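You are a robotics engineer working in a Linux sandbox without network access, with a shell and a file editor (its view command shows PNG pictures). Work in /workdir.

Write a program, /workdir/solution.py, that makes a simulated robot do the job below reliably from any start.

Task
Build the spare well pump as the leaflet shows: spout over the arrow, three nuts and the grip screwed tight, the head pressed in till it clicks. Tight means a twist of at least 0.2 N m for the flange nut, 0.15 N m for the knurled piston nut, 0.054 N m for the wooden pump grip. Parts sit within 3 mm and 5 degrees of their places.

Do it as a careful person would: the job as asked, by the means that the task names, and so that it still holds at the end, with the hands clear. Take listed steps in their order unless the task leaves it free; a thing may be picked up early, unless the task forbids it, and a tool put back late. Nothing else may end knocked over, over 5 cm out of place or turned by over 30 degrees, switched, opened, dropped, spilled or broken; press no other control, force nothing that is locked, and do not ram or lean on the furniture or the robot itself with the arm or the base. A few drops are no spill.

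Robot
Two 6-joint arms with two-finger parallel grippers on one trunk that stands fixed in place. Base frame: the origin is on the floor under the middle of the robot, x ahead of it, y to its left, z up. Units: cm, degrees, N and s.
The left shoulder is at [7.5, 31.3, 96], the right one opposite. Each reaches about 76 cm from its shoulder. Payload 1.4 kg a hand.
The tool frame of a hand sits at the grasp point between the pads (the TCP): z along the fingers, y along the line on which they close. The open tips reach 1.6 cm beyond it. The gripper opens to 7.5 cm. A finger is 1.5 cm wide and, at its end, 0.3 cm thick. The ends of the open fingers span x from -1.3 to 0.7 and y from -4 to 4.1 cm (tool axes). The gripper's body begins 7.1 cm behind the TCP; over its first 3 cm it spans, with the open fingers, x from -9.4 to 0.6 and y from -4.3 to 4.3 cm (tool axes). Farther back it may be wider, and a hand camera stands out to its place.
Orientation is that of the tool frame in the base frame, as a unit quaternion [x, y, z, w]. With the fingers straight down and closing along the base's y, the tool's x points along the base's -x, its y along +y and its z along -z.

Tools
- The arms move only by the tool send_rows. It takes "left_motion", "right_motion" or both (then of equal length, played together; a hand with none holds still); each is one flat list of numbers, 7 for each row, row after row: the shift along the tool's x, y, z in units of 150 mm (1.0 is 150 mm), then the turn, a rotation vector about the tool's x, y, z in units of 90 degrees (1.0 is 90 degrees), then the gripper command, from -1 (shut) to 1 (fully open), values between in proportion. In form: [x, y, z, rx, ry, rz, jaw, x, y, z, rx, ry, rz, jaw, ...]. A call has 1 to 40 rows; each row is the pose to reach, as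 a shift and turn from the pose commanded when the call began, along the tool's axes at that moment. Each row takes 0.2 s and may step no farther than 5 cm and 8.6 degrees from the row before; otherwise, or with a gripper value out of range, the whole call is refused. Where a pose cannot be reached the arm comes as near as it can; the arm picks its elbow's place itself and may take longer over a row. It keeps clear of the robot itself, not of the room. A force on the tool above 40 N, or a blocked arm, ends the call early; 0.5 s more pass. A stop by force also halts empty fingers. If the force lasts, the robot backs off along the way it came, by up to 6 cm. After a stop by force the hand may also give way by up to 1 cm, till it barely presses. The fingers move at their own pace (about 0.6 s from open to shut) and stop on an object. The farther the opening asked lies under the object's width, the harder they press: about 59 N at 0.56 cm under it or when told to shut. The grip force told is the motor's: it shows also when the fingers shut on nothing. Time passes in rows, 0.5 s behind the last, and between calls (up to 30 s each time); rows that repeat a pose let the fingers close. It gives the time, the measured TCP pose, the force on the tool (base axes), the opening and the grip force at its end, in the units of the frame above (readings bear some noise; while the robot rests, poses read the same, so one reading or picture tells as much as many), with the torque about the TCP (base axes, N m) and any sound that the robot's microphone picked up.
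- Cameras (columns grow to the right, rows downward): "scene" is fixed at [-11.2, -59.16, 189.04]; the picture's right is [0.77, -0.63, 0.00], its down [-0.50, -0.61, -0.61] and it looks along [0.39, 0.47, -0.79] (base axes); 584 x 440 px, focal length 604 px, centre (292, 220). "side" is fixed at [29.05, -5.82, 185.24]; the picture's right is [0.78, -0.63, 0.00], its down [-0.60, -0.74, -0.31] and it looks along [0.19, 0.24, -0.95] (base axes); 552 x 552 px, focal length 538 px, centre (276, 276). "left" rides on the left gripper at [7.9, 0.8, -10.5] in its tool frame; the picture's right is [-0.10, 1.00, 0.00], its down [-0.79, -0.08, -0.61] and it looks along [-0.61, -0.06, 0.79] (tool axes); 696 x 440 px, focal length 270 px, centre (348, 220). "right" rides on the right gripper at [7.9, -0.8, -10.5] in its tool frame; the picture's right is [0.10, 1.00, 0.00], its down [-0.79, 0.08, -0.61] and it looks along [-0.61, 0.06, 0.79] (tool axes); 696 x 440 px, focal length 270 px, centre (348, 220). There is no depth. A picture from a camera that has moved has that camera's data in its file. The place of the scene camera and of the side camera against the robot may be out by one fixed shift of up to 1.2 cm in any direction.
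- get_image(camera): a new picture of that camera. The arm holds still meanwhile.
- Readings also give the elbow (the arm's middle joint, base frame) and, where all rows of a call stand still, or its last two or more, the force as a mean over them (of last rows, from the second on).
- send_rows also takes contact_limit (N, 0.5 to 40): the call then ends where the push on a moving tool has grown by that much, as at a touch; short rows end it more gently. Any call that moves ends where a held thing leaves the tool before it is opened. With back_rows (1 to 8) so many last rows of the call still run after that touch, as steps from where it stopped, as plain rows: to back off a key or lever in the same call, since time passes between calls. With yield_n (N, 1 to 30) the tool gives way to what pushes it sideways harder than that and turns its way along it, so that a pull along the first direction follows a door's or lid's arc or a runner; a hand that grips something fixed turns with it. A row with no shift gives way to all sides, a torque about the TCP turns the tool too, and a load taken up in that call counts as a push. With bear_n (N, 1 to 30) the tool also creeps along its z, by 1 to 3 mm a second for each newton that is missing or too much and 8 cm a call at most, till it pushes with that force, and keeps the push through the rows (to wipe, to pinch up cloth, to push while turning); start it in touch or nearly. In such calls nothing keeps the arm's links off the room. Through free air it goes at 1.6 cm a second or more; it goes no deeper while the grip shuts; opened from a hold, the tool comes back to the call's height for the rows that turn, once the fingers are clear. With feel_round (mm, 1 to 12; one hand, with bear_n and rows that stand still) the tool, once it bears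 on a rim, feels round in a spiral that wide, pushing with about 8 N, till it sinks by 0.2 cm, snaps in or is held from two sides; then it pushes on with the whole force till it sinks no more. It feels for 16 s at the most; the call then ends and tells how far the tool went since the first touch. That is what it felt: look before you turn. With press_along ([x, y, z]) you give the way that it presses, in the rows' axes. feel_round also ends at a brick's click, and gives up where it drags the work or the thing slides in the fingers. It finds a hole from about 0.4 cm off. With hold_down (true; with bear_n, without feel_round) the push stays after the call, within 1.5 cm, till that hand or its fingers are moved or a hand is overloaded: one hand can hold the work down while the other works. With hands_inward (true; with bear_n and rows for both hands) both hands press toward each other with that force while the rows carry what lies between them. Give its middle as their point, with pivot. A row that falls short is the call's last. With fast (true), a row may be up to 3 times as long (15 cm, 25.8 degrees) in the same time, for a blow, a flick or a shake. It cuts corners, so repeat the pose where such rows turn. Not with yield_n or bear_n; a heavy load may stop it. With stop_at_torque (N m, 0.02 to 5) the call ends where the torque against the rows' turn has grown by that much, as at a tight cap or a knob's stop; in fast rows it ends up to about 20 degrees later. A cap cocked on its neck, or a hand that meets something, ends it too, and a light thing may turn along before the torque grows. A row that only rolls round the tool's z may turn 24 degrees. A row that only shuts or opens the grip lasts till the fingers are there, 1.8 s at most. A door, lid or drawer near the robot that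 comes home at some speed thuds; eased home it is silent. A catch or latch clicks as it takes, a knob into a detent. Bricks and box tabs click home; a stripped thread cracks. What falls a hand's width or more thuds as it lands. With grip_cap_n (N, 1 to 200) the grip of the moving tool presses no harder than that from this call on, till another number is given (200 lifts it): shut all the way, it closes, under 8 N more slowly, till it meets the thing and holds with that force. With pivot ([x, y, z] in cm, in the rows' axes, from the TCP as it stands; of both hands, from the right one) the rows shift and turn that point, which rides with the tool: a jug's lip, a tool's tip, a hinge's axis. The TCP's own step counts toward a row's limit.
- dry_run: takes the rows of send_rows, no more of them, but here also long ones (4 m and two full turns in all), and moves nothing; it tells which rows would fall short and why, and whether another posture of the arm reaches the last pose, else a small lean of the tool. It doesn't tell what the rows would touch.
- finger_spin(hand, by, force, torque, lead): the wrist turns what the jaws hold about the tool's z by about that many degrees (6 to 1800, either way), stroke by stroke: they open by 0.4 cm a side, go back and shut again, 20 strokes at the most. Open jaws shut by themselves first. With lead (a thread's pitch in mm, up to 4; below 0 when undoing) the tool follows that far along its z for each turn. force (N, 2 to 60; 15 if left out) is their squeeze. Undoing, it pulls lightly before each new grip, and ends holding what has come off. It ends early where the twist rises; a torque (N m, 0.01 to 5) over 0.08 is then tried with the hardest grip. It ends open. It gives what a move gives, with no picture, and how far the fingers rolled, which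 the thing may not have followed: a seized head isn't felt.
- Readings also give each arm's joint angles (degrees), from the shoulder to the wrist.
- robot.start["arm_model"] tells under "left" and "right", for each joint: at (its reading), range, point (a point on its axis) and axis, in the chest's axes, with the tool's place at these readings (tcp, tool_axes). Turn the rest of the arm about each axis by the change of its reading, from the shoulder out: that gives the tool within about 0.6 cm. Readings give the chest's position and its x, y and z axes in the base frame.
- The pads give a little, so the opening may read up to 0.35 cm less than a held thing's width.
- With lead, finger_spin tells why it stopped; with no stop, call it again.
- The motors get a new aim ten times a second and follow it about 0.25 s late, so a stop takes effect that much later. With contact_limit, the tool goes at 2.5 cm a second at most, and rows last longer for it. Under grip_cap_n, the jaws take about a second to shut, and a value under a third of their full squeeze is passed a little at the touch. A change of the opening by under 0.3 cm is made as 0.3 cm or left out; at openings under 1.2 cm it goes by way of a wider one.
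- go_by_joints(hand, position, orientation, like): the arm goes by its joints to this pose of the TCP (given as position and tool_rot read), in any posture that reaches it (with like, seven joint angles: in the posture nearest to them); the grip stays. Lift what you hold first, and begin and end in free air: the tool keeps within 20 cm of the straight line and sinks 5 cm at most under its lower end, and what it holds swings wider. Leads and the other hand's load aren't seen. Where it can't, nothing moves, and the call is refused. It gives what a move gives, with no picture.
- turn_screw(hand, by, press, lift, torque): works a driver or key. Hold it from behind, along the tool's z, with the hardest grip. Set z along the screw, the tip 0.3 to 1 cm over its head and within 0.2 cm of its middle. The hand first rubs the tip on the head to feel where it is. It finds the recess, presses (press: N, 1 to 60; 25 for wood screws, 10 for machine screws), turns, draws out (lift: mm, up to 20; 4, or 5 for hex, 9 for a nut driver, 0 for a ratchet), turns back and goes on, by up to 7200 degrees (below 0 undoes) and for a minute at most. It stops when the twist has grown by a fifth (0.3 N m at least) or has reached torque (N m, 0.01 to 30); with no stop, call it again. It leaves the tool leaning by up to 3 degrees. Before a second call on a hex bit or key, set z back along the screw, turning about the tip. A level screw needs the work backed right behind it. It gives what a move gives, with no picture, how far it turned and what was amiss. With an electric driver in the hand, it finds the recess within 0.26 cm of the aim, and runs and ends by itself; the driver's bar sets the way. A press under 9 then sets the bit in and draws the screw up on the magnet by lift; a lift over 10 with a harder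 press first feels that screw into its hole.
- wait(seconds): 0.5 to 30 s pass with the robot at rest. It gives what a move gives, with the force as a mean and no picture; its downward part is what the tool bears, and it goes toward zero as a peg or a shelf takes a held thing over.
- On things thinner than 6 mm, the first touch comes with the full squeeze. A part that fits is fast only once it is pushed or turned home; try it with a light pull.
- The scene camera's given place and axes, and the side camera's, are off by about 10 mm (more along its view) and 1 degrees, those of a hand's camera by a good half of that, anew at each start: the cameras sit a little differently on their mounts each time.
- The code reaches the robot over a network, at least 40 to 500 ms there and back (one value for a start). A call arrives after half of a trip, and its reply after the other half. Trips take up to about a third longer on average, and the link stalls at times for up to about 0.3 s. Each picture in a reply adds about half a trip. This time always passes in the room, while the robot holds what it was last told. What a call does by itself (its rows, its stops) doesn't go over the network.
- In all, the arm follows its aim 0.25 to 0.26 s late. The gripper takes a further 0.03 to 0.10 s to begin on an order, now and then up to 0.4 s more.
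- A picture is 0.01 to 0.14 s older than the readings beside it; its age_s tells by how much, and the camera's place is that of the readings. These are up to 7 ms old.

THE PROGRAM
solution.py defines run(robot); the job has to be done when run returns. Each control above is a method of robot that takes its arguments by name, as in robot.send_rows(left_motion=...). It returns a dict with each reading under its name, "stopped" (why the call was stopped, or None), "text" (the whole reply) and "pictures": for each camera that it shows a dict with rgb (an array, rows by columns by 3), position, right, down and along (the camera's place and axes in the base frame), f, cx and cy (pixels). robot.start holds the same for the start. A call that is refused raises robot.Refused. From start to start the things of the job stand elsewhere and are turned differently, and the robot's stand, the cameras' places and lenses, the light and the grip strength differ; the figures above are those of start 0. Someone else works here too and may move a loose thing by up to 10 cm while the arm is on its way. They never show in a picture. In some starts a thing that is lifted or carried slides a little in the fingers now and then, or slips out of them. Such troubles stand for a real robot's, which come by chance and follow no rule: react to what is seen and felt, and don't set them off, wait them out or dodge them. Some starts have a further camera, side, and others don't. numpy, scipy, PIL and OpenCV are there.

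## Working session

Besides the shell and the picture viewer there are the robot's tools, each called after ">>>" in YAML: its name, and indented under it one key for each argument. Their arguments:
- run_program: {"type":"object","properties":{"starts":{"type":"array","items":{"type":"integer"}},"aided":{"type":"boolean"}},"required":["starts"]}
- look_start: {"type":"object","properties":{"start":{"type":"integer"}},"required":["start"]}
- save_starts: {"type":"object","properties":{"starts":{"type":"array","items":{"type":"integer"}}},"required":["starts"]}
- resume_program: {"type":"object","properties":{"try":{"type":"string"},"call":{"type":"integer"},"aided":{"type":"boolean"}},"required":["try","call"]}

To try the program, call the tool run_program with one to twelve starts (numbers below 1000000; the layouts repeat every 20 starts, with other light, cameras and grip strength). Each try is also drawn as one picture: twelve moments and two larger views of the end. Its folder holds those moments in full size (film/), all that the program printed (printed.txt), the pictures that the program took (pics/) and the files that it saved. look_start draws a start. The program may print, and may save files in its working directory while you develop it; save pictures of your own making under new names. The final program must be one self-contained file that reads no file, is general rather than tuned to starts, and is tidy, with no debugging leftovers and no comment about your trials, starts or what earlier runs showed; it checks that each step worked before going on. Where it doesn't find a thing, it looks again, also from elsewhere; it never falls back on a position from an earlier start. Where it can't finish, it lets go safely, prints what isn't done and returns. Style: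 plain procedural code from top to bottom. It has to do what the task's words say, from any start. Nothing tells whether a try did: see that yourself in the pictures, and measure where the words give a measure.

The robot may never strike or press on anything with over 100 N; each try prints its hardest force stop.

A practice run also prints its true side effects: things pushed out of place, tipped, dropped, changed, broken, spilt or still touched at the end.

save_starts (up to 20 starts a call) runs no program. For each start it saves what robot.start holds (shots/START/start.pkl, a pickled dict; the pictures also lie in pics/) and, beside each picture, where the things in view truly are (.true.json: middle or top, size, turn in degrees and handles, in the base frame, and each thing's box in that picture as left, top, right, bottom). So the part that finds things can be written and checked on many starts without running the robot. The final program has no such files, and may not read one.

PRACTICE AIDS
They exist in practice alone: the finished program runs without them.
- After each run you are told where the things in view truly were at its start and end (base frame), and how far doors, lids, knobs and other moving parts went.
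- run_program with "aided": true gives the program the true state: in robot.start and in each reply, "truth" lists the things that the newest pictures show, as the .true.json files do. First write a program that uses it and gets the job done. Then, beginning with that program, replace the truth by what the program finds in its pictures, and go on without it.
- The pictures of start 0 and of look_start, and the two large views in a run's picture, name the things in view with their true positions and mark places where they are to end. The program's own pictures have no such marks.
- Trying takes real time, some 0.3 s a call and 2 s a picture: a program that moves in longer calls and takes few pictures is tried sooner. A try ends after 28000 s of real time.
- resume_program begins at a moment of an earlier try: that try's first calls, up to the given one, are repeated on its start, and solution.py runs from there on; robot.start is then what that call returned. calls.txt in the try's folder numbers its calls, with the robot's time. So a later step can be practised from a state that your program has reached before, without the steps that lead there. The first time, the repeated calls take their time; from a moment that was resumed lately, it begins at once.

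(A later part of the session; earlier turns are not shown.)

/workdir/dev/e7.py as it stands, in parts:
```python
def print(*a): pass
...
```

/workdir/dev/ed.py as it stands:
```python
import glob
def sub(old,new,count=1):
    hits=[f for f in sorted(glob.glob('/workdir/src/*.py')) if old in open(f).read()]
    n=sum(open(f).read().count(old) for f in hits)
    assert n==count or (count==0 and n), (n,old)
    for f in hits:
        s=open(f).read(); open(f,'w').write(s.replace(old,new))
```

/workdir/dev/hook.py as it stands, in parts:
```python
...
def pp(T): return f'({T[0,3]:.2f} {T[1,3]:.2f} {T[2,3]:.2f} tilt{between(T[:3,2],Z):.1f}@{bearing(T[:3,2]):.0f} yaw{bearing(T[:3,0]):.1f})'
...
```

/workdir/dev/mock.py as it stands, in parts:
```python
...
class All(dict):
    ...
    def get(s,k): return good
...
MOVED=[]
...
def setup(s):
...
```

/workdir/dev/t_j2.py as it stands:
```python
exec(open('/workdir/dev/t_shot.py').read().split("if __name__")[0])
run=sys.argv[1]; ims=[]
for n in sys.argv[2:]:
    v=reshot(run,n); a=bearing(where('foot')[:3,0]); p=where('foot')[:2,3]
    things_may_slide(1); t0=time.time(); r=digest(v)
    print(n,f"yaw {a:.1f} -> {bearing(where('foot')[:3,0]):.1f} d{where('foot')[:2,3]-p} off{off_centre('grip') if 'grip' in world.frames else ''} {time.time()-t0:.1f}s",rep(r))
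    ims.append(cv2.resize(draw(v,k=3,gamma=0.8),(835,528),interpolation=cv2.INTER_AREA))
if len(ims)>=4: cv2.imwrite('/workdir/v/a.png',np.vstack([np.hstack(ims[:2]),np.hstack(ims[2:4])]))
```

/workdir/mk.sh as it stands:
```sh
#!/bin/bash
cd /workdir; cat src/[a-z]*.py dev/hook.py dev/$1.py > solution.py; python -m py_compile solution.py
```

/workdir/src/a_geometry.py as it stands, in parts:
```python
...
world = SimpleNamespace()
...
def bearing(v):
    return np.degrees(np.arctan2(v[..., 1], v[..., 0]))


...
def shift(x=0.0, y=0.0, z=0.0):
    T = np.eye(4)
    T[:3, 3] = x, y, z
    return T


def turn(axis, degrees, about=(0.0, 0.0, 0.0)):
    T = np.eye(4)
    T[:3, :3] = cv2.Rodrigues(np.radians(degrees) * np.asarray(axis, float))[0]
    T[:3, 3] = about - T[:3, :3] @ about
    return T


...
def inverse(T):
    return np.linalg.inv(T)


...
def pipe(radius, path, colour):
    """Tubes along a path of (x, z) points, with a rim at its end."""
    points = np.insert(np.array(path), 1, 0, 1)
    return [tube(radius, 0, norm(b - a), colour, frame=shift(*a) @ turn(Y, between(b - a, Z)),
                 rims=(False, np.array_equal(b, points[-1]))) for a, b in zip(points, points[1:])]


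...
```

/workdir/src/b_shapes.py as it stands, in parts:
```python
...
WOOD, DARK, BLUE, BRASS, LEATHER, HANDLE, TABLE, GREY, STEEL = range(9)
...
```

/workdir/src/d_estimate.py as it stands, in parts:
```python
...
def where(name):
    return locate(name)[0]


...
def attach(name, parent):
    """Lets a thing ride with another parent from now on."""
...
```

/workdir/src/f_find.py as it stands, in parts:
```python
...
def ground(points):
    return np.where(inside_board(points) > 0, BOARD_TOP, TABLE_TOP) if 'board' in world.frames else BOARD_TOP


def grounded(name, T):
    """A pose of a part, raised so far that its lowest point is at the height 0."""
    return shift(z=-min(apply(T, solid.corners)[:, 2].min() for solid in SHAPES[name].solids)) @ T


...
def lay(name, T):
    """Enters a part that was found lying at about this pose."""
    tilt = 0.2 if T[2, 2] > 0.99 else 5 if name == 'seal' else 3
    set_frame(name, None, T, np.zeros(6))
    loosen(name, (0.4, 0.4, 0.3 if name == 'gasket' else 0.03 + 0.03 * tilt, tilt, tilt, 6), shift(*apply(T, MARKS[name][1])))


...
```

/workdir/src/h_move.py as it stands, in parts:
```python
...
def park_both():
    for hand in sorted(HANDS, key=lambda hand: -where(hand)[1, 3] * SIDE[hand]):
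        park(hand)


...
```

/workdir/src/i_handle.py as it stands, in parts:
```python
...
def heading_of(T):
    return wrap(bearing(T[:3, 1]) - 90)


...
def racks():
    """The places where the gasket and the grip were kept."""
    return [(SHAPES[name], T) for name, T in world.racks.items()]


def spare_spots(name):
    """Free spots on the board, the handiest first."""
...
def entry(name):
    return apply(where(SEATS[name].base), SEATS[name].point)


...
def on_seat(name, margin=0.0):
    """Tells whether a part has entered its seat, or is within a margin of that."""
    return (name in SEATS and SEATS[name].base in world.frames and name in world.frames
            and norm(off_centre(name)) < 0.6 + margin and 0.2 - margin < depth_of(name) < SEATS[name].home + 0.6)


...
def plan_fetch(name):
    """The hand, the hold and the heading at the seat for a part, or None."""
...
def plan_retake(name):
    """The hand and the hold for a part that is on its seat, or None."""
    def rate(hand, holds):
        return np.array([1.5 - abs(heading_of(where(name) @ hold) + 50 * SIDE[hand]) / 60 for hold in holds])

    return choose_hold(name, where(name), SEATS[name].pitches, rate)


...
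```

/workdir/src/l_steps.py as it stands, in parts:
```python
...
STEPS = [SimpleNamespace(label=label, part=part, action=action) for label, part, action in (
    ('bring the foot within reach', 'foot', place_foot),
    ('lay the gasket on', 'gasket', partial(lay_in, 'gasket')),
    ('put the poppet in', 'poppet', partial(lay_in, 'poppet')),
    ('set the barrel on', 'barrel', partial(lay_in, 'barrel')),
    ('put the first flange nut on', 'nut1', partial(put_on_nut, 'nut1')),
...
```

View /workdir/v/a.png

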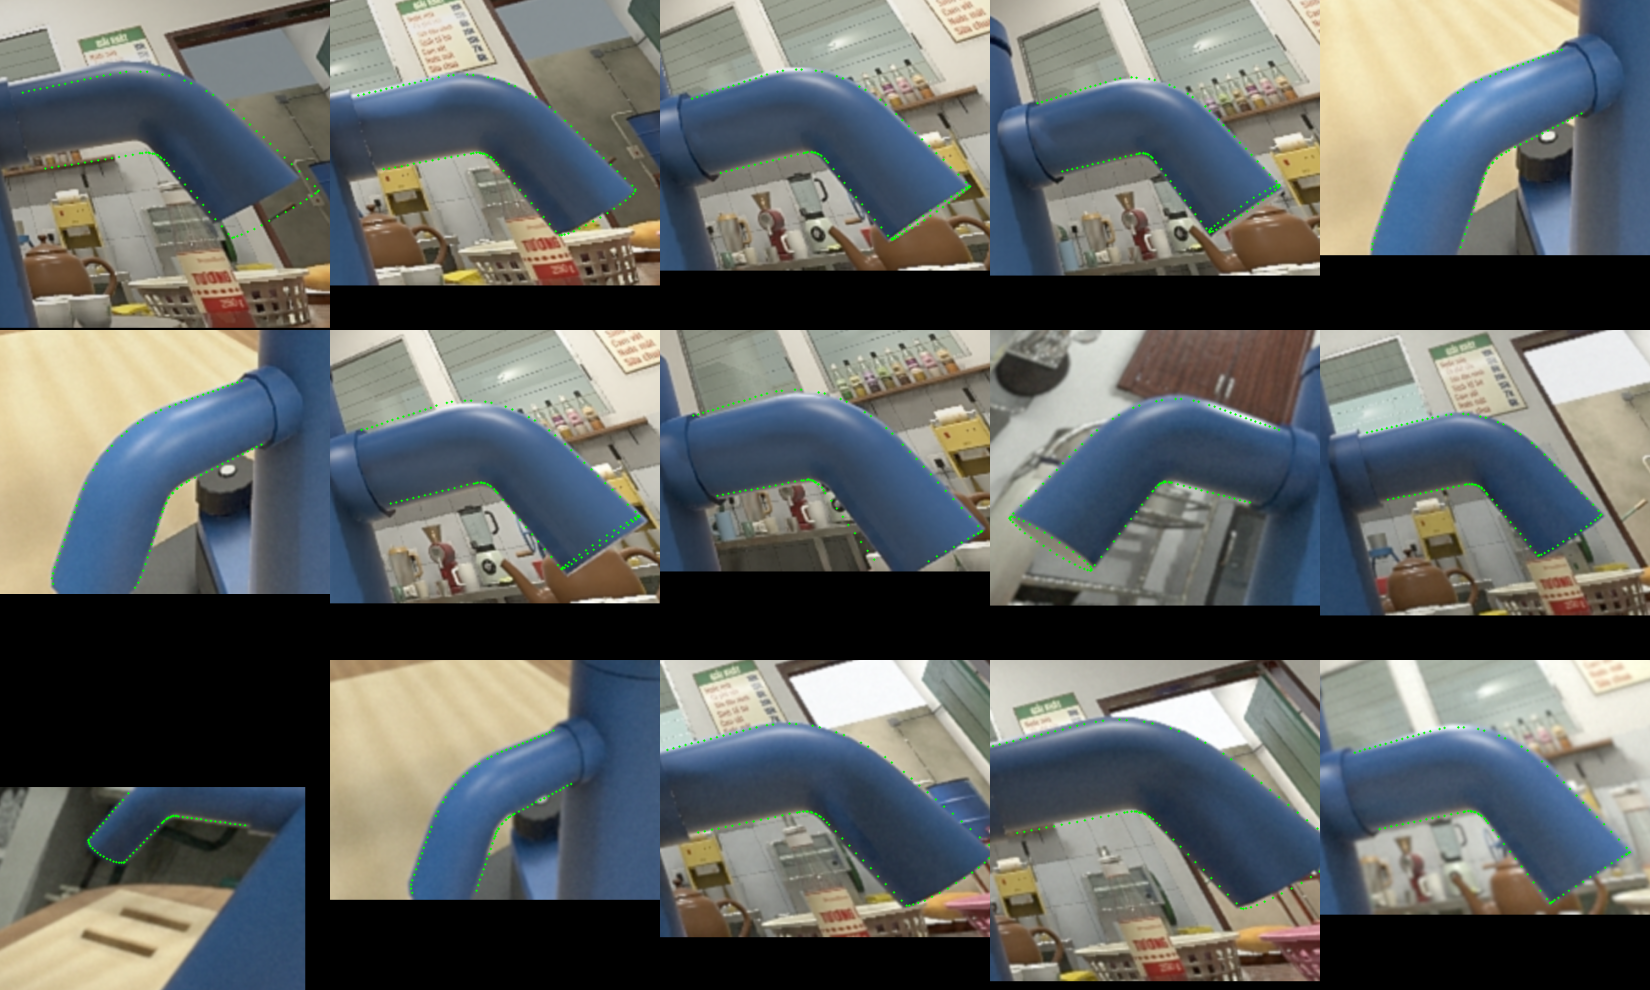

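```bash
cd /workdir/dev; PYTHONPATH=.:$PYTHONPATH python - <<'E'
from ed import sub
sub('pipe(0.82, [(2.3, 9.58), (5.9, 9.58), (6.65, 9.2), (7.08, 8.5), (7.3, 7.28)], BLUE)','pipe(0.86, [(2.3, 9.54), (5.87, 9.54), (6.45, 9.33), (6.84, 8.86), (7.39, 7.3)], BLUE)',1)
E
export OMP_NUM_THREADS=1; python t_j2.py 062_start133 815 828 ; python t_j2.py 062_start122 886 890 902 912 922; python t_j2.py 062_start136 906 935 938 640 662; cat t_find.py | head -30
```

```text
815 yaw -179.7 -> -179.2 d[ 0.02 -0.04] off[0.  0.1] 0.1s barrel:789/0.94/0.79 head:298/0.99/0.81 grip:203/0.74/0.28 piston:62/0.95/1.00 right:108/0.64/0.98
828 yaw -179.7 -> -174.9 d[ 0.85 -0.26] off[0.63 0.29] 0.2s barrel:654/0.95/0.87 head:301/0.92/0.73 grip:172/0.78/0.18 piston:73/0.98/1.00 right:98/0.88/0.97
886 yaw -178.9 -> -178.9 d[0.04 0.03] off[-0.02 -0.03] 0.1s barrel:673/0.92/0.90 head:286/0.95/0.84 grip:213/0.88/0.23 piston:63/0.99/1.00 left:150/0.93/0.94
890 yaw -178.9 -> -178.8 d[-0.02  0.02] off[ 0.   -0.06] 0.1s barrel:716/0.94/0.85 head:292/0.95/0.85 grip:249/0.91/0.20 piston:63/0.99/1.00 left:154/0.93/0.95
902 yaw -178.9 -> -178.8 d[ 0.04 -0.1 ] off[0.05 0.02] 0.2s barrel:651/0.87/0.87 head:288/0.95/0.86 piston:68/0.99/1.00 left:236/0.98/0.91 grip:257/0.65/0.24
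912 yaw -178.9 -> -179.0 d[0.12 0.1 ] off[0.08 0.04] 0.2s barrel:672/0.85/0.88 head:291/0.93/0.86 piston:71/1.00/1.00 left:236/0.97/0.93 grip:181/0.59/0.24
922 yaw -178.9 -> -178.8 d[0.05 0.03] off[0.1  0.02] 0.2s barrel:679/0.89/0.92 head:297/0.94/0.85 piston:71/1.00/1.00 left:236/0.98/0.93 grip:177/0.61/0.20
906 yaw -177.9 -> -177.7 d[ 0.08 -0.06] off[0.04 0.04] 0.1s head:300/0.98/0.85 barrel:780/0.94/0.87 grip:195/0.93/0.24 piston:64/0.98/1.00 left:150/1.00/0.96
935 yaw -177.9 -> -177.4 d[ 0.05 -0.03] off[0.01 0.04] 0.1s head:289/0.94/0.81 barrel:682/0.95/0.97 grip:208/0.94/0.27 piston:48/0.98/1.00 left:146/1.00/0.96
938 yaw -177.9 -> -177.3 d[-0.04 -0.28] off[ 0.01 -0.  ] 0.2s head:300/0.98/0.84 barrel:746/0.84/0.94 grip:232/0.99/0.30 piston:56/0.98/1.00 left:150/1.00/0.95
640 yaw -177.7 -> -178.1 d[0.06 0.  ] off[-22.18 -14.55] 0.1s barrel:917/0.91/0.88 piston:166/0.99/1.00 knurl:71/1.00/0.73 seal:150/1.00/0.99 left:223/0.96/0.96
662 yaw -177.7 -> -178.2 d[0.04 0.03] off[-20.7  -14.76] 0.2s barrel:859/0.72/0.77 knurl:41/0.90/0.52 seal:179/0.94/0.80 left:162/0.93/0.95 piston:166/0.83/0.00
from off import *
from lay import layout
out={}
for d in sorted(glob.glob('../runs/009_*')+glob.glob('../runs/007_*')):
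    s=int(d.split('start')[1])
    if len(sys.argv)>1 and str(s) not in sys.argv: continue
    L=pickle.load(open(d+'/log.pkl','rb'))
    st=L[-1][1] if L[-1][0]=='start' else pickle.load(open(f'../shots/{s}/start.pkl','rb'))
    L=[l for l in L if l[0]!='start']; t0=time.time()
    begin(SimpleNamespace(start=st)); TP=truth_poses(layout(s%20)); V=[]
    for tag,r,last in L:
        h=list(r['pictures'])[0]
        for k in HANDS: note_pose(k,read_pose(last,k)); world.gap[k]=last[k+'_finger_gap']
        v=new_view(h,r['pictures'][h]); paint(v); v.raw=r['pictures'][h]['rgb']
        V.append(v)
    t1=time.time(); survey(V); R=digest_again(V); t2=t3=time.time()
    B=TP['board'][0]@inverse(where('board')); txt=''
    for n in PARTS:
        if n not in world.frames: txt+=f' {n}:MISSING'; continue
        T=B@where(n); mid=MID[n.rstrip('12')]
        e=min(norm(apply(T,mid)-apply(TP[m][0],mid)) for m in TP if m.rstrip('12')==n.rstrip('12'))
        txt+=f' {n[:3]} {e:.2f}'+(f'/t{between(T[:3,2],Z):.0f}v{TP[n][1]}' if TP[n][1]>3 or between(T[:3,2],Z)>2 else '')+(f'/y{wrap(bearing(T[:3,0])-bearing(TP[n][0][:3,0])):.0f}' if n in('foot','barrel') else '')
    print(s,f'{t1-t0:.0f}+{t2-t1:.0f}+{t3-t2:.0f}s',txt); print('     poor:',[(i,n,round(float(x.met),2),round(float(x.tint),2)) for i,r in enumerate(R) for n,x in r.items() if poor(x)])
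    print('     lens',*[step_of(inverse(LENS[h])@world.frames[h+' lens'].T) for h in HANDS],'fingers',np.array([r[v.hand].met for v,r in zip(V,R)]))
    out[s]=([dict(hand=v.hand,raw=v.raw,T=v.T,read=v.read[v.hand],gap=v.gap[v.hand],lens=world.frames[v.hand+' lens'].T.copy(),met=np.mean([x.met for x in r.values()])) for v,r in zip(V,R)],{n:where(n) for n in world.frames if n in SHAPES})
    if len(sys.argv)>1:
        for i,v in enumerate(V): cv2.imwrite(f'../v/b{i}.png',draw(v))
```

```bash
cd /workdir/dev; export OMP_NUM_THREADS=1; cat > t_lie.py <<'E'
import sys,copy
exec(open('/workdir/dev/mock.py').read().split("if __name__")[0])
def state(): 
    d=dict(vars(world)); g=d.pop('grasp'); d.pop('done'); return copy.deepcopy(d)
setup(15); park_both()
for step in STEPS[:-2]: step.action()
S=state()
for p,yaw in (((61.8,-14),193),((58,-12),150),((56,-18),230),((45,-14),180),((60,20),170),((55,-20),90),((40,20),200),((62,-8),0)):
    vars(world).update(copy.deepcopy(S)); world.grasp={}; park_both()
    lay('grip',shift(*p,ground(np.array([*p,0.])))@turn(Z,yaw)@grounded('grip',turn(Y,86))); MOVED.clear(); c0=world.robot.calls; t0=time.time()
    try:
        STEPS[-2].action(); STEPS[-1].action(); res='ok'
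    except (Trouble,Refused) as e: res=f'FAIL {e} '+str([f.name for f in traceback.extract_tb(e.__traceback__)[1:]])+pp(where('grip'))
    print(p,yaw,res,*MOVED,f'calls {world.robot.calls-c0} cpu {time.time()-t0:.0f}',flush=True)
vars(world).update(copy.deepcopy(S)); world.grasp={}; park_both()
for yaw in (0,3,20,90,110):
    lay('grip',shift(*entry('grip'))@shift(z=-1.42)@turn(Z,yaw+bearing(where('foot')[:3,0]))); attach('grip','barrel'); MOVED.clear()
    try:
        STEPS[-1].action(); MOVED.append('|'); STEPS[-2].action(); STEPS[-1].action(); res='ok'
    except (Trouble,Refused) as e: res=f'FAIL {e} '+str([f.name for f in traceback.extract_tb(e.__traceback__)[1:]])
    print('seated',yaw,res,*MOVED,flush=True)
E
grep -n "^def pp\|^def hp" *.py | head; (timeout 500 python t_find.py 2>&1 | grep -v "^     " | cut -c1-200 > /tmp/f.txt & timeout 500 python t_lie.py; wait); cat /tmp/f.txt
```

```text
hook.py:15:def hp(T):
hook.py:47:def pp(T): return f'({T[0,3]:.2f} {T[1,3]:.2f} {T[2,3]:.2f} tilt{between(T[:3,2],Z):.1f}@{bearing(T[:3,2]):.0f} yaw{bearing(T[:3,0]):.1f})'
off.py:31:def hp(T):
off.py:33:def pp(T): return f'({T[0,3]:.2f} {T[1,3]:.2f} {T[2,3]:.2f} tilt{between(T[:3,2],Z):.1f}@{bearing(T[:3,2]):.0f} yaw{bearing(T[:3,0]):.1f})'
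t_j.py:2:def pp(T): return f'({T[0,3]:.2f} {T[1,3]:.2f} {T[2,3]:.2f} tilt{between(T[:3,2],Z):.1f}@{bearing(T[:3,2]):.0f} yaw{bearing(T[:3,0]):.1f})'
(61.8, -14) 193 ok ex grip(59,-21)L86 sq-27 sq-7 sq1 calls 98 cpu 11
(58, -12) 150 ok ex grip(59,-21)L86 sq-37 sq-0 calls 84 cpu 9
(56, -18) 230 ok ex grip(59,-21)L86 sq-37 sq-0 calls 86 cpu 9
(45, -14) 180 ok ex grip(59,-18)L86 sq-47 sq-0 calls 85 cpu 9
(60, 20) 170 ok ex grip(49,24)L86 sq53 sq0 calls 84 cpu 10
(55, -20) 90 ok sq-37 sq-0 calls 72 cpu 6
(40, 20) 200 ok ex grip(49,24)L86 sq53 sq0 calls 84 cpu 8
(62, -8) 0 FAIL no hand can bring the grip to its place ['screw_on_grip', 'bring_in', 'fetch'](59.49 -8.49 76.15 tilt86.0@15 yaw-68.1) ex grip(59,-8)L86 ex grip(59,-8)L86 ex grip(59,-8)L86 ex grip(59,-8)L86 ex grip(59,-8)L86 ex grip(59,-8)L86 calls 72 cpu 14
   out of reach left (53.71 5.07 97.03 h-94.4 p50.0 r0.0) -2.792220844280635
   out of reach left (53.71 5.07 97.03 h-94.4 p50.0 r0.0) -2.7859499462530835
   out of reach left (53.71 5.07 97.03 h-94.4 p50.0 r0.0) -2.7859499462530835
   out of reach left (53.71 5.07 97.03 h-94.4 p50.0 r0.0) -2.7922202239616922
   out of reach left (53.71 5.07 97.03 h-94.4 p50.0 r0.0) -2.7864748479158408
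   out of reach left (53.71 5.07 97.03 h-94.4 p50.0 r0.0) -2.7864183885436233
seated 0 ok sq0 | sq-0
   out of reach left (53.65 5.06 97.03 h-95.9 p50.0 r0.0) -4.772259084115831
   out of reach left (53.64 5.06 97.03 h-95.9 p50.0 r0.0) -4.765881458595622
   out of reach left (53.64 5.06 97.03 h-95.9 p50.0 r0.0) -4.765881458595622
   out of reach left (53.65 5.06 97.03 h-95.9 p50.0 r0.0) -4.77225829352335
   out of reach left (53.65 5.06 97.03 h-95.9 p50.0 r0.0) -4.76639584699452
   out of reach left (53.65 5.06 97.03 h-95.9 p50.0 r0.0) -4.766337945193939
seated 3 ok sq-3 sq2 | sq1
   out of reach left (53.58 5.06 97.02 h-94.4 p50.0 r0.0) -2.2505164842104364
   out of reach left (53.58 5.06 97.02 h-94.4 p50.0 r0.0) -2.2436091083219267
   out of reach left (53.58 5.06 97.02 h-94.4 p50.0 r0.0) -2.2436091083219267
   out of reach left (53.58 5.06 97.02 h-94.4 p50.0 r0.0) -2.250516327331198
   out of reach left (53.58 5.06 97.03 h-94.4 p50.0 r0.0) -2.244213181554855
   out of reach left (53.58 5.06 97.02 h-94.4 p50.0 r0.0) -2.2441431786767296
seated 20 ok sq-20 sq0 | sq-0
   out of reach left (53.52 5.05 97.02 h-94.4 p50.0 r0.0) -1.9812872281208982
   out of reach left (53.52 5.05 97.02 h-94.4 p50.0 r0.0) -1.9743907323556442
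   out of reach left (53.52 5.05 97.02 h-94.4 p50.0 r0.0) -1.9743907323556442
   out of reach left (53.52 5.05 97.02 h-94.4 p50.0 r0.0) -1.9812871610423244
   out of reach left (53.52 5.05 97.02 h-94.4 p50.0 r0.0) -1.9750056789434112
   out of reach left (53.52 5.05 97.02 h-94.4 p50.0 r0.0) -1.9749358289691443
seated 90 ok sq-90 sq-55 sq0 | sq-0
   out of reach left (53.44 5.02 97.02 h-94.5 p50.0 r0.0) -1.6771140466174828
   out of reach left (53.44 5.02 97.02 h-94.5 p50.0 r0.0) -1.6698322616637284
   out of reach left (53.44 5.02 97.02 h-94.5 p50.0 r0.0) -1.6698322616637284
   out of reach left (53.44 5.02 97.02 h-94.5 p50.0 r0.0) -1.677114031647875
   out of reach left (53.44 5.02 97.02 h-94.5 p50.0 r0.0) -1.6704648037768521
   out of reach left (53.44 5.02 97.02 h-94.5 p50.0 r0.0) -1.6703952729071858
seated 110 ok sq70 sq15 sq0 | sq-0
1 1+14+0s  foo 0.18/y-0 gas 0.05 bar 0.03/y0 pop 0.11 nut 0.06 nut 0.08 pis 0.08 sea 0.07 knu 0.08 hea 0.04 gri 0.13
12 1+13+0s  foo 0.18/y-0 gas 0.09 bar 0.06/y0 pop 0.11 nut 0.10 nut 0.09 pis 0.20 sea 0.15/t39v36 knu 0.11 hea 0.06 gri 0.12
7 1+12+0s  foo 0.18/y-0 gas 0.07 bar 0.03/y0 pop 0.09 nut 0.08 nut 0.08 pis 0.11 sea 0.29/t35v24 knu 0.08 hea 0.06 gri 0.08
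20 1+8+0s  foo 0.11/y0 gas 0.13 bar 0.08/y0 pop 0.17 nut 0.10 nut 0.08 pis 0.07 sea 0.11 knu 0.06 hea 0.10 gri 0.04
22 1+9+0s  foo 0.22/y0 gas 0.08 bar 0.06/y0 pop 0.14 nut 0.10 nut 0.12 pis 0.13 sea 0.05 knu 0.14/t91v90 hea 0.08 gri 0.11
23 1+8+0s  foo 0.23/y0 gas 0.13 bar 0.05/y0 pop 0.11 nut 0.11 nut 0.11 pis 0.13 sea 0.04/t28v28 knu 0.12 hea 0.10 gri 0.11
26 1+8+0s  foo 0.07/y-0 gas 0.08 bar 0.07/y0 pop 0.13 nut 0.15 nut 0.15 pis 0.21 sea 0.19 knu 0.18 hea 0.19 gri 0.23
27 1+9+0s  foo 0.22/y-0 gas 0.10 bar 0.04/y0 pop 0.12 nut 0.10 nut 0.11 pis 0.12 sea 0.09/t24v24 knu 0.09 hea 0.07 gri 0.14
29 1+8+0s  foo 0.22/y-0 gas 0.33 bar 0.28/y-0 pop 0.20 nut 0.04 nut 0.19 pis 1.04/t94v97 sea 0.34 knu 0.14 hea 0.15 gri 0.25
30 1+9+0s  foo 0.23/y0 gas 0.26 bar 0.13/y0 pop 0.22 nut 0.12 nut 0.22 pis 0.29 sea 0.02/t33v33 knu 0.09 hea 0.08 gri 0.17
33 1+8+0s  foo 0.25/y-1 gas 0.34 bar 0.34/y0 pop 0.24 nut 0.11 nut 0.08 pis 0.17 sea 0.43 knu 0.27 hea 0.25 gri 0.22
34 0+7+0s  foo 0.22/y0 gas 0.10 bar 0.11/y0 pop 0.11 nut 0.10 nut 0.10 pis 0.11 sea 0.18/t26v23 knu 0.09 hea 0.06 gri 0.08
35 1+7+0s  foo 0.25/y-0 gas 0.17 bar 0.27/y-1 pop 0.19 nut 0.17 nut 0.17 pis 0.18 sea 0.19/t29v28 knu 0.16/t91v90 hea 0.13 gri 0.10
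37 0+7+0s  foo 0.20/y0 gas 0.11 bar 0.09/y-0 pop 0.15 nut 0.13 nut 0.12 pis 0.11 sea 0.10 knu 0.13 hea 0.12 gri 0.08
39 0+8+0s  foo 0.24/y-0 gas 0.32 bar 0.27/y0 pop 0.21 nut 0.15 nut 0.14 pis 0.39/t96v96 sea 0.07 knu 0.14 hea 0.14 gri 0.16
```

```bash
cd /workdir/dev; export OMP_NUM_THREADS=1; PYTHONPATH=.:$PYTHONPATH python - <<'E'
from ed import sub
sub('''    if on_seat('grip') and not plan_retake('grip'):
''','''    if on_seat('grip') and abs(bearing(where('grip')[:3, 0]) % 90 - 45) > 15:
''',1)
sub('''    headings = (90, -90) if key in ('gasket', 'grip') else range(0, 360, 10)
''','''    headings = {'gasket': (90, -90), 'grip': (90, -90), 'socket': (0, 180)}.get(key, range(0, 360, 10))
''',1)
E
(timeout 500 python mock.py 14 7 19 4 16 > /tmp/m.txt 2>&1 & timeout 500 python t_lie.py; wait); cat /tmp/m.txt; cd ..; ./mk.sh x7
```

```text
(61.8, -14) 193 FAIL no hand can bring the grip to its place ['screw_on_grip', 'bring_in', 'fetch'](59.49 -8.49 74.08 tilt86.0@-120 yaw-120.0) ex grip(59,-8)L86 ex grip(59,-8)L86 ex grip(59,-8)L86 ex grip(59,-8)L86 ex grip(59,-8)L86 ex grip(59,-8)L86 calls 72 cpu 17
(58, -12) 150 FAIL no hand can bring the grip to its place ['screw_on_grip', 'bring_in', 'fetch'](59.49 -8.49 74.08 tilt86.0@-120 yaw-120.0) ex grip(59,-8)L86 ex grip(59,-8)L86 ex grip(59,-8)L86 ex grip(59,-8)L86 ex grip(59,-8)L86 ex grip(59,-8)L86 calls 73 cpu 18
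(56, -18) 230 FAIL no hand can bring the grip to its place ['screw_on_grip', 'bring_in', 'fetch'](59.49 -8.49 74.08 tilt86.0@-120 yaw-120.0) ex grip(59,-8)L86 ex grip(59,-8)L86 ex grip(59,-8)L86 ex grip(59,-8)L86 ex grip(59,-8)L86 ex grip(59,-8)L86 calls 72 cpu 18
(45, -14) 180 FAIL no hand can bring the grip to its place ['screw_on_grip', 'bring_in', 'fetch'](59.49 -8.49 74.08 tilt86.0@0 yaw0.0) ex grip(59,-16)L86 ex grip(59,-13)L86 ex grip(59,-8)L86 ex grip(59,-8)L86 ex grip(59,-8)L86 ex grip(59,-8)L86 calls 73 cpu 14
(60, 20) 170 ok ex grip(49,24)L86 sq53 sq0 calls 84 cpu 9
(55, -20) 90 ok sq-37 sq-0 calls 72 cpu 5
(40, 20) 200 ok ex grip(49,24)L86 sq53 sq0 calls 84 cpu 7
(62, -8) 0 FAIL no hand can bring the grip to its place ['screw_on_grip', 'bring_in', 'fetch'](59.49 -8.49 74.08 tilt86.0@0 yaw0.0) ex grip(59,-8)L86 ex grip(59,-8)L86 ex grip(59,-8)L86 ex grip(59,-8)L86 ex grip(59,-8)L86 ex grip(59,-8)L86 calls 72 cpu 13
seated 0 ok sq0 | sq0 sq45 sq45 sq0
seated 3 ok sq-3 sq2 | sq2 sq45 sq45 sq0
seated 20 ok sq-20 sq0 | sq0 sq45 sq45 sq0
seated 90 ok sq-90 sq-55 sq-0 | sq-0 sq-45 sq-45 sq-0
seated 110 ok sq70 sq15 sq0 | sq0 sq45 sq45 sq0
14 ok pist(60,-18) popp(37,-8) nut2(44,26) Dl Dl Dl sq49 sq0 foot [50.51  3.99] -176 t1011 calls 402 looks 239 cpu 28
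7 ok pist(64,-14) popp(40,29) nut2(47,34) nut1(40,22) Dl Dl LOW[-0.9  2.9]reach/travel sq49 sq0 foot [49.45  5.98] -176 t1013 calls 402 looks 242 cpu 28
19 ok popp(38,3) nut2(41,25) nut1(38,18) seal(51,-12) Dl seal(38,-7) Dl pist(63,-25) sq51 sq0 foot [50.19  3.97] -174 t1091 calls 441 looks 255 cpu 33
4 ok pist(57,-21) popp(47,-18) seal(54,16) nut1(44,16) nut2(52,-16) Dr pist(64,-21) Dl LOW[-0.8  3.2]watch/<genexpr> sq41 sq0 foot [51.35 -0.98] 176 t1041 calls 423 looks 249 cpu 31
16 ok pist(64,-18) popp(47,29) seal(40,24) nut2(44,-11) nut1(50,36) Dl Dl Dl Dl Dl Dl sq50 sq0 foot [50.39  3.98] -175 t1128 calls 453 looks 260 cpu 32
```

```bash
cd /workdir/dev; export OMP_NUM_THREADS=1; PYTHONPATH=.:$PYTHONPATH python - <<'E'
from ed import sub
sub('''    headings = {'gasket': (90, -90), 'grip': (90, -90), 'socket': (0, 180)}.get(key, range(0, 360, 10))
''','''    headings = (90, -90) if key in ('gasket', 'grip') else range(0, 360, 10)
''',1)
sub('''        return grounded(name, turn(Y, tilt) @ turn(Z, -heading_of(inverse(world.frames[name].T))))
''','''        heading = heading_of(inverse(world.frames[name].T))
        return grounded(name, turn(Y, tilt) @ turn(Z, -90 * round(heading / 90) if name == 'grip' else -heading))
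''',1)
E
sed -i 's/^for yaw in (0,3,20,90,110):/for yaw in ():/' t_lie.py; timeout 500 python t_lie.py; grep -n "^MARKS" -A8 ../src/f_find.py
```

```text
(61.8, -14) 193 ok ex grip(59,-21)L86 sq-27 sq-7 sq1 calls 98 cpu 11
(58, -12) 150 ok ex grip(62,-21)L86 sq-47 sq-0 calls 86 cpu 9
(56, -18) 230 ok ex grip(62,-21)L86 sq-27 sq-7 sq1 calls 98 cpu 10
(45, -14) 180 ok ex grip(59,-18)L86 sq-47 sq-0 calls 85 cpu 8
(60, 20) 170 ok ex grip(49,24)L86 sq53 sq0 calls 84 cpu 10
(55, -20) 90 ok sq-37 sq-0 calls 72 cpu 6
(40, 20) 200 ok ex grip(49,24)L86 sq53 sq0 calls 84 cpu 8
(62, -8) 0 FAIL no hand can bring the grip to its place ['screw_on_grip', 'bring_in', 'fetch'](59.49 -8.49 74.08 tilt86.0@0 yaw0.0) ex grip(59,-8)L86 ex grip(59,-8)L86 ex grip(59,-8)L86 ex grip(59,-8)L86 ex grip(59,-8)L86 ex grip(59,-8)L86 calls 72 cpu 14
18:MARKS = {'foot': (DARK, (4, 7, 1.4), 6.0), 'gasket': (DARK, (0, 3.8, 0.15), 4.0), 'barrel': (BLUE, (0, 0, 4), 3.0),
19-         'poppet': (BRASS, (0, 0, 1.7), 0.9), 'nut1': (DARK, (0, 0, 0.8), 0.8), 'nut2': (DARK, (0, 0, 0.8), 0.8),
20-         'piston': (BRASS, (0, 0, 0.7), 2.05), 'seal': (LEATHER, (0, 0, 0.7), 2.15), 'knurl': (BRASS, (0, 0, 1.3), 1.2),
21-         'head': (BLUE, (0, 0, 0.8), 2.1), 'grip': (HANDLE, (0, 0, 2.77), 1.0)}
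22-# The tilts at which a part may come to rest when it has fallen.
23-TOPPLED = {'gasket': (0,), 'poppet': (68, 125), 'nut1': (45, 90, 180), 'nut2': (45, 90, 180), 'piston': (96,),
24-           'seal': (90,), 'knurl': (90,), 'head': (90, 148, 180), 'grip': (86,)}
25-
26-
```

```bash
cd /workdir/dev; export OMP_NUM_THREADS=1; cat > t_lie2.py <<'E'
import sys,copy
exec(open('/workdir/dev/mock.py').read().split("if __name__")[0])
setup(15); park_both()
for step in STEPS[:-2]: step.action()
park_both(); print('foot',pp(where('foot')),'racks',{n:pp(T) for n,T in world.racks.items()},'track',len(world.track))
for x in (36,40,44,48,52,56,60):
    row=''
    for y in (-36,-30,-24,-18,-12,12,18,24,30,36):
        ok=''
        for yaw in (-45,0,45):
            lay('grip',shift(x,y,ground(np.array([x,y,0.])))@turn(Z,yaw)@grounded('grip',turn(Y,86)))
            p=plan_fetch('grip'); ok+=p[0][0] if p else '.'
        row+=ok+' '
    print(x,row,flush=True)
lay('grip',shift(62,-8,73.2)@grounded('grip',turn(Y,86))); print(spare_spots('grip')[:,:2].round().astype(int).tolist())
E
timeout 500 python t_lie2.py
```

```text
foot (53.78 5.06 73.20 tilt0.0@-36 yaw-172.4) racks {'gasket': '(52.00 46.00 73.95 tilt0.0@0 yaw-180.0)', 'grip': '(53.00 -15.00 73.16 tilt0.0@0 yaw-180.0)'} track 0
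36 rrr rrr rrr rrr rrr lll lll lll lll lll 
40 rrr rrr rrr rrr rrr lll lll lll lll lll 
44 rrr rrr rrr rrr rrr .ll lll lll lll lll 
48 rrr rrr rrr rrr rrr ... lll lll lll lll 
52 rrr rrr rrr rrr rrr ... lll lll lll lll 
56 rrr rrr rrr rrr rrr ... lll lll lll lll 
60 r.r r.r r.r r.r ... ... l.l l.l l.l l.l 
[[62, -13], [62, -16], [49, 24], [62, -18], [49, 27], [62, -21], [64, -13], [52, 24], [49, 29], [64, -16], [52, 27], [64, -18], [64, -21], [54, 24], [52, 29], [67, -13], [54, 27], [62, -11], [67, -16], [67, -18], [57, 24], [54, 29], [67, -21], [57, 27], [64, -11], [69, -13], [69, -11], [69, -16], [57, 29], [59, 24], [69, -18], [69, -6], [59, 27], [69, -21], [57, 32], [59, 29], [69, -3], [67, -11], [72, -16], [62, 27], [59, 32], [72, -18], [49, 22], [72, -21], [62, 29], [67, 17], [69, 7], [67, 19], [52, 22], [69, 9], [64, 27], [62, 32], [69, 12], [67, 22], [69, -8], [74, -16], [69, 14], [74, -18], [64, 29], [62, 34], [67, 24], [69, 17], [74, -21], [54, 22], [59, -11], [49, 32], [59, -13], [69, 19], [64, 32], [67, 27], [59, -16], [62, 24], [62, 37], [69, 22], [59, -18], [72, -13], [67, 29], [64, 34], [52, 32], [69, 24], [59, -21], [62, 39], [69, -1], [67, 32], [69, 27], [64, 24], [64, 37], [69, 2], [59, 34], [69, 4], [54, 32], [69, 29], [67, 34], [64, 39], [74, -13], [69, 32], [67, 37], [67, -1], [59, -8], [64, 42], [69, 34], [64, 17], [67, 39], [57, 34], [62, -8], [67, 9], [64, 19], [67, -8], [49, 19], [72, -11], [57, 22], [67, 12], [69, 37], [64, 44], [72, -8], [64, 22], [67, 14], [67, -6], [67, 42], [72, -6], [52, 19], [69, 39], [64, 47], [59, 22], [67, -3], [62, 42], [72, -3], [64, -8], [67, 44], [59, 37], [69, 42], [62, 52], [64, 49], [72, -1], [62, 44], [62, 22], [67, 47], [64, 14], [72, 2], [72, 4], [59, 39], [72, 7], [69, 44], [67, 2], [72, 9], [67, 4], [67, 7],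 [72, 12], [49, 34], [62, 54], [64, 52], [72, 14], [67, 49], [72, 17], [69, 47], [72, 19], [52, 34], [62, 49], [64, 54], [72, 22], [67, 52], [69, 49], [64, 2], [72, 24], [74, -11], [54, 34], [64, 12], [72, 27], [67, 54], [69, 52], [72, 49], [72, 29], [62, 47], [72, 32], [59, 42], [69, 54], [72, 52], [57, 37], [74, 49], [72, 34], [72, 54], [72, 37], [74, 52], [59, 54], [74, -8], [72, 39], [74, -6], [74, 54], [74, -3], [59, 49], [72, 42], [74, -1], [72, 44], [74, 4], [74, 2], [74, 7], [59, 52], [74, 9], [59, 44], [74, 12], [74, 14], [72, 47], [74, 17], [59, 47], [74, 19], [74, 22], [74, 47], [74, 24], [74, 27], [74, 29], [74, 32], [74, 34], [74, 37], [74, 39], [74, 42], [74, 44]]
```

```bash
cd /workdir; ./mk.sh x7; rm -rf v/src_old_13; cp -r src v/src_old_13; python -m pyflakes <(cat src/[a-z]*.py) 2>&1 | head
```

```text
python3.13: No module named pyflakes
```

>>> run_program:
  starts: [214,207,219,204]

```text
start 214: the program ran to its end; ended at 1607 s after 870 calls; force stops 0; side effects: none; picture: runs/063_start214/film.png
truly, at the start (base frame, cm): pump foot middle [51.9, 8.7, 76.4], turned -177.0 degrees; rubber gasket middle [37.0, 41.0, 74.1], turned -90.0 degrees; brass poppet middle [38.9, -4.8, 74.8], turned 144.0 degrees; pump barrel middle [50.4, 41.0, 79.4], turned -90.0 degrees; pump piston middle [55.1, -2.8, 81.4], turned 4.0 degrees; leather seal middle [46.2, -31.4, 73.4], turned -68.0 degrees; flange nut middle [36.5, 14.9, 74.0], turned -26.0 degrees; flange nut middle [45.6, 19.6, 74.0], turned 56.0 degrees; knurled piston nut middle [54.6, 21.9, 74.5], turned 124.0 degrees; pump head middle [51.0, -22.0, 74.6], turned -90.0 degrees; wooden pump grip middle [38.0, -20.0, 75.1], turned -90.0 degrees; pump board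 middle [47.0, 12.0, 73.2], turned -90.0 degrees; pump leaflet middle [75.7, 11.8, 85.3], turned -90.0 degrees
truly, at the end (base frame, cm): pump foot middle [52.5, 4.4, 76.4], turned -87.0 degrees; rubber gasket middle [51.8, 4.4, 76.9], turned 93.0 degrees; brass poppet middle [51.9, 4.5, 76.8], turned 94.0 degrees; pump barrel middle [49.2, 4.3, 83.3], turned -87.0 degrees; pump piston middle [51.8, 4.4, 87.5], turned -86.0 degrees; leather seal middle [51.7, 4.4, 81.4], turned -74.0 degrees; flange nut middle [52.2, -2.2, 78.7], turned -48.0 degrees; flange nut middle [51.6, 11.0, 78.7], turned 15.0 degrees; knurled piston nut middle [51.8, 4.4, 82.3], turned -164.0 degrees; pump head middle [51.8, 4.4, 90.2], turned -125.0 degrees; wooden pump grip middle [51.8, 4.4, 96.3], turned -88.0 degrees; pump board middle [47.0, 12.0, 73.2], turned -90.0 degrees
While trying to screw the grip on: the left hand finds no free way.
The pump is built.
t 1606 calls 870 real 2374

start 207: the program ran to its end; ended at 1314 s after 866 calls; force stops 0; side effects: none; picture: runs/063_start207/film.png
truly, at the start (base frame, cm): pump foot middle [58.6, 17.0, 76.4], turned -90.0 degrees; rubber gasket middle [42.0, 46.0, 74.1], turned -90.0 degrees; brass poppet middle [42.0, 5.8, 74.8], turned -38.0 degrees; pump barrel middle [55.4, 46.0, 79.4], turned -90.0 degrees; pump piston middle [55.2, 0.5, 81.4], turned 87.0 degrees; leather seal middle [49.8, -26.2, 73.4], turned 11.0 degrees; flange nut middle [46.8, 22.1, 74.0], turned 30.0 degrees; flange nut middle [45.2, 12.3, 74.0], turned -179.0 degrees; knurled piston nut middle [54.0, 33.9, 74.5], turned -145.0 degrees; pump head middle [56.0, -17.0, 74.6], turned -90.0 degrees; wooden pump grip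 middle [43.0, -15.0, 75.1], turned -90.0 degrees; pump board middle [52.0, 17.0, 73.2], turned -90.0 degrees
truly, at the end (base frame, cm): pump foot middle [51.5, 6.9, 76.4], turned -86.0 degrees; rubber gasket middle [50.9, 6.9, 76.9], turned 95.0 degrees; brass poppet middle [50.9, 6.8, 76.8], turned -89.0 degrees; pump barrel middle [48.2, 6.6, 83.3], turned -85.0 degrees; pump piston middle [50.8, 6.9, 87.5], turned 154.0 degrees; leather seal middle [50.8, 6.9, 81.4], turned 57.0 degrees; flange nut middle [50.4, 13.4, 78.7], turned -109.0 degrees; flange nut middle [51.4, 0.3, 78.7], turned 156.0 degrees; knurled piston nut middle [50.8, 6.9, 82.3], turned 63.0 degrees; pump head middle [50.8, 6.8, 90.2], turned -120.0 degrees; wooden pump grip middle [50.8, 6.9, 96.3], turned -87.0 degrees; pump board middle [52.0, 17.0, 73.2], turned -90.0 degrees
While trying to bring the foot within reach: the nut1 has slipped out of the left hand.
While trying to tighten the flange nuts: the nut2 does not run down its thread.
While trying to put the seal on: the seal is not where it should be.
The pump is built.
t 1314 calls 866 real 1921

start 219: the program ran to its end; ended at 1427 s after 958 calls; force stops 0; side effects: none; picture: runs/063_start219/film.png
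truly, at the start (base frame, cm): pump foot middle [57.3, 13.4, 76.4], turned -90.0 degrees; rubber gasket middle [40.5, 42.3, 74.1], turned -90.0 degrees; brass poppet middle [33.5, 15.0, 73.6], turned 135.0 degrees; pump barrel middle [53.9, 42.4, 79.4], turned -90.0 degrees; pump piston middle [59.3, -40.1, 73.2], turned 147.0 degrees; leather seal middle [61.5, -8.2, 73.9], turned -93.0 degrees; flange nut middle [45.2, 12.0, 74.0], turned 138.0 degrees; flange nut middle [44.7, 20.5, 74.0], turned -60.0 degrees; knurled piston nut middle [59.8, -14.0, 74.5], turned 121.0 degrees; pump head middle [54.9, -20.6, 74.6], turned -90.0 degrees; wooden pump grip middle [41.9, -18.7, 75.1], turned -90.0 degrees
truly, at the end (base frame, cm): pump foot middle [51.0, 5.4, 76.4], turned -91.0 degrees; rubber gasket middle [50.3, 5.3, 76.9], turned 89.0 degrees; brass poppet middle [50.3, 5.5, 76.8], turned -173.0 degrees; pump barrel middle [47.7, 5.6, 83.3], turned -91.0 degrees; pump piston middle [50.4, 5.5, 87.5], turned -120.0 degrees; leather seal middle [50.3, 5.5, 81.4], turned 146.0 degrees; flange nut middle [50.5, 12.0, 78.7], turned 31.0 degrees; flange nut middle [50.3, -1.2, 78.7], turned -111.0 degrees; knurled piston nut middle [50.4, 5.5, 82.3], turned -163.0 degrees; pump head middle [50.4, 5.5, 90.3], turned -80.0 degrees; wooden pump grip middle [50.4, 5.5, 96.3], turned -92.0 degrees
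While trying to put the piston in: the fingers press too hard on the rod.
The pump is built.
t 1427 calls 958 real 2018

start 204: the program ran to its end; ended at 1348 s after 964 calls; force stops 0; side effects: none; picture: runs/063_start204/film.png
truly, at the start (base frame, cm): pump foot middle [61.7, -0.5, 76.4], turned -73.0 degrees; rubber gasket middle [47.0, 31.0, 74.1], turned -90.0 degrees; brass poppet middle [39.4, -8.7, 73.6], turned 2.0 degrees; pump barrel middle [60.4, 31.0, 79.4], turned -90.0 degrees; pump piston middle [45.1, -17.6, 81.4], turned 127.0 degrees; leather seal middle [41.8, 7.4, 73.9], turned 167.0 degrees; flange nut middle [47.1, 10.0, 74.0], turned 89.0 degrees; flange nut middle [49.0, -1.8, 74.0], turned -14.0 degrees; knurled piston nut middle [68.4, 15.3, 74.5], turned 78.0 degrees; pump head middle [61.0, -32.0, 74.6], turned -90.0 degrees; wooden pump grip middle [48.0, -30.0, 75.1], turned -90.0 degrees
truly, at the end (base frame, cm): pump foot middle [51.8, -0.7, 76.4], turned -93.0 degrees; rubber gasket middle [51.2, -0.8, 76.9], turned 87.0 degrees; brass poppet middle [51.1, -0.7, 76.8], turned 57.0 degrees; pump barrel middle [48.5, -0.5, 83.3], turned -93.0 degrees; pump piston middle [51.1, -0.6, 87.5], turned 3.0 degrees; leather seal middle [51.1, -0.6, 81.4], turned -64.0 degrees; flange nut middle [51.6, 5.9, 78.7], turned -24.0 degrees; flange nut middle [50.8, -7.2, 78.7], turned -20.0 degrees; knurled piston nut middle [51.1, -0.6, 82.3], turned 94.0 degrees; pump head middle [51.2, -0.6, 90.3], turned -79.0 degrees; wooden pump grip middle [51.1, -0.6, 96.3], turned -94.0 degrees
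While trying to tighten the knurled nut: the piston has slipped out of the right hand.
While trying to tighten the knurled nut: the piston has slipped out of the right hand.
The pump is built.
t 1348 calls 964 real 2026
```

```bash
cd /workdir; for s in 214 207 219 204; do echo "== $s"; grep -n "!!!!\|SLIP" runs/063_start$s/log.txt | cut -c1-220; grep "felt" runs/063_start$s/log.txt | awk '{printf "%s:%s ",$4,$5}'; echo; grep "^== s" runs/063_start$s/log.txt | awk '{printf "%s:%s ",$2,$4}'; echo; done
```

```text
== 214
1042:!!!! Trouble('the left hand finds no free way') ['screw_on_grip', 'tighten_grip', 'begin_strokes', 'travel']
nut1:0.40 nut1:0.38 nut2:0.01 nut2:0.07 nut2:0.43 nut2:0.36 knurl:0.14 knurl:0.28 knurl:0.35 grip:0.13 
survey1:20 s0:113 s1:142 s2:175 s3:217 s4:267 s5:295 s6:398 s7:431 s8:477 s9:507 s10:645 survey2:667 s11:726 survey3:782 s12:838 s13:868 
== 207
119:#68 SLIP the nut1 has slipped out of the left hand stopped in row 1 (left hand): the held thing left the tool; the commanded pose is now the measured one [] l (37.92 3.77 76.94 h14.9 p50.9 r-0.1) g0.0/0.0
120:!!!! Trouble('the nut1 has slipped out of the left hand') ['place_foot', 'move_aside', 'set_down', 'settle', 'go', 'play', '<genexpr>', 'send', 'send']
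522:!!!! Trouble('the nut2 does not run down its thread') ['tighten_nuts', 'run_down']
701:!!!! Trouble('the seal is not where it should be') ['thread_on', 'bring_in', 'fetch', 'pick', 'reach', 'expect']
nut1:0.37 nut1:0.44 nut2:0.54 nut2:0.53 knurl:0.13 knurl:0.26 knurl:0.32 grip:0.18 
survey1:20 survey2:90 s0:139 s1:168 s2:202 s3:232 s4:266 s5:302 survey3:363 s6:435 s7:469 survey4:494 s8:535 s9:569 s10:703 s11:746 s12:834 s13:864 
== 219
617:!!!! Trouble('the fingers press too hard on the rod') ['insert_piston', 'bring_in', 'fetch', 'move_aside', 'stand_piston']
nut1:0.08 nut1:0.11 nut1:0.06 nut1:0.08 nut1:0.41 nut1:0.65 nut2:0.48 nut2:0.84 knurl:0.15 knurl:0.29 knurl:0.42 grip:0.22 
survey1:23 s0:109 s1:139 s2:174 s3:205 s4:253 s5:283 s6:414 survey2:482 s7:543 s8:589 s9:652 s10:781 s11:846 s12:920 s13:955 
== 204
800:#578 SLIP the piston has slipped out of the right hand stopped in row 6 (right hand): the held thing left the tool; the commanded pose is now the measured one [] r (51.62 -1.07 98.69 h70.1 p85.2 r-1.0) g0.0/42.3
801:!!!! Trouble('the piston has slipped out of the right hand') ['tighten_knurl', 'raise_piston', 'go', 'play', '<genexpr>', 'send', 'send']
850:#609 SLIP the piston has slipped out of the right hand stopped in row 9 (right hand): the held thing left the tool; the commanded pose is now the measured one [] r (51.71 -0.91 100.57 h68.1 p85.8 r-1.3) g0.0/43.8
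851:!!!! Trouble('the piston has slipped out of the right hand') ['tighten_knurl', 'raise_piston', 'go', 'play', '<genexpr>', 'send', 'send']
nut1:0.14 nut1:0.59 nut1:0.47 nut2:0.38 nut2:0.45 knurl:0.16 knurl:0.15 knurl:0.24 knurl:0.27 grip:-0.01 grip:0.15 
survey1:20 s0:158 s1:217 s2:243 s3:285 s4:325 s5:374 s6:467 s7:498 s8:529 s9:570 survey2:601 survey3:632 s10:767 s11:836 s12:932 s13:962 
```

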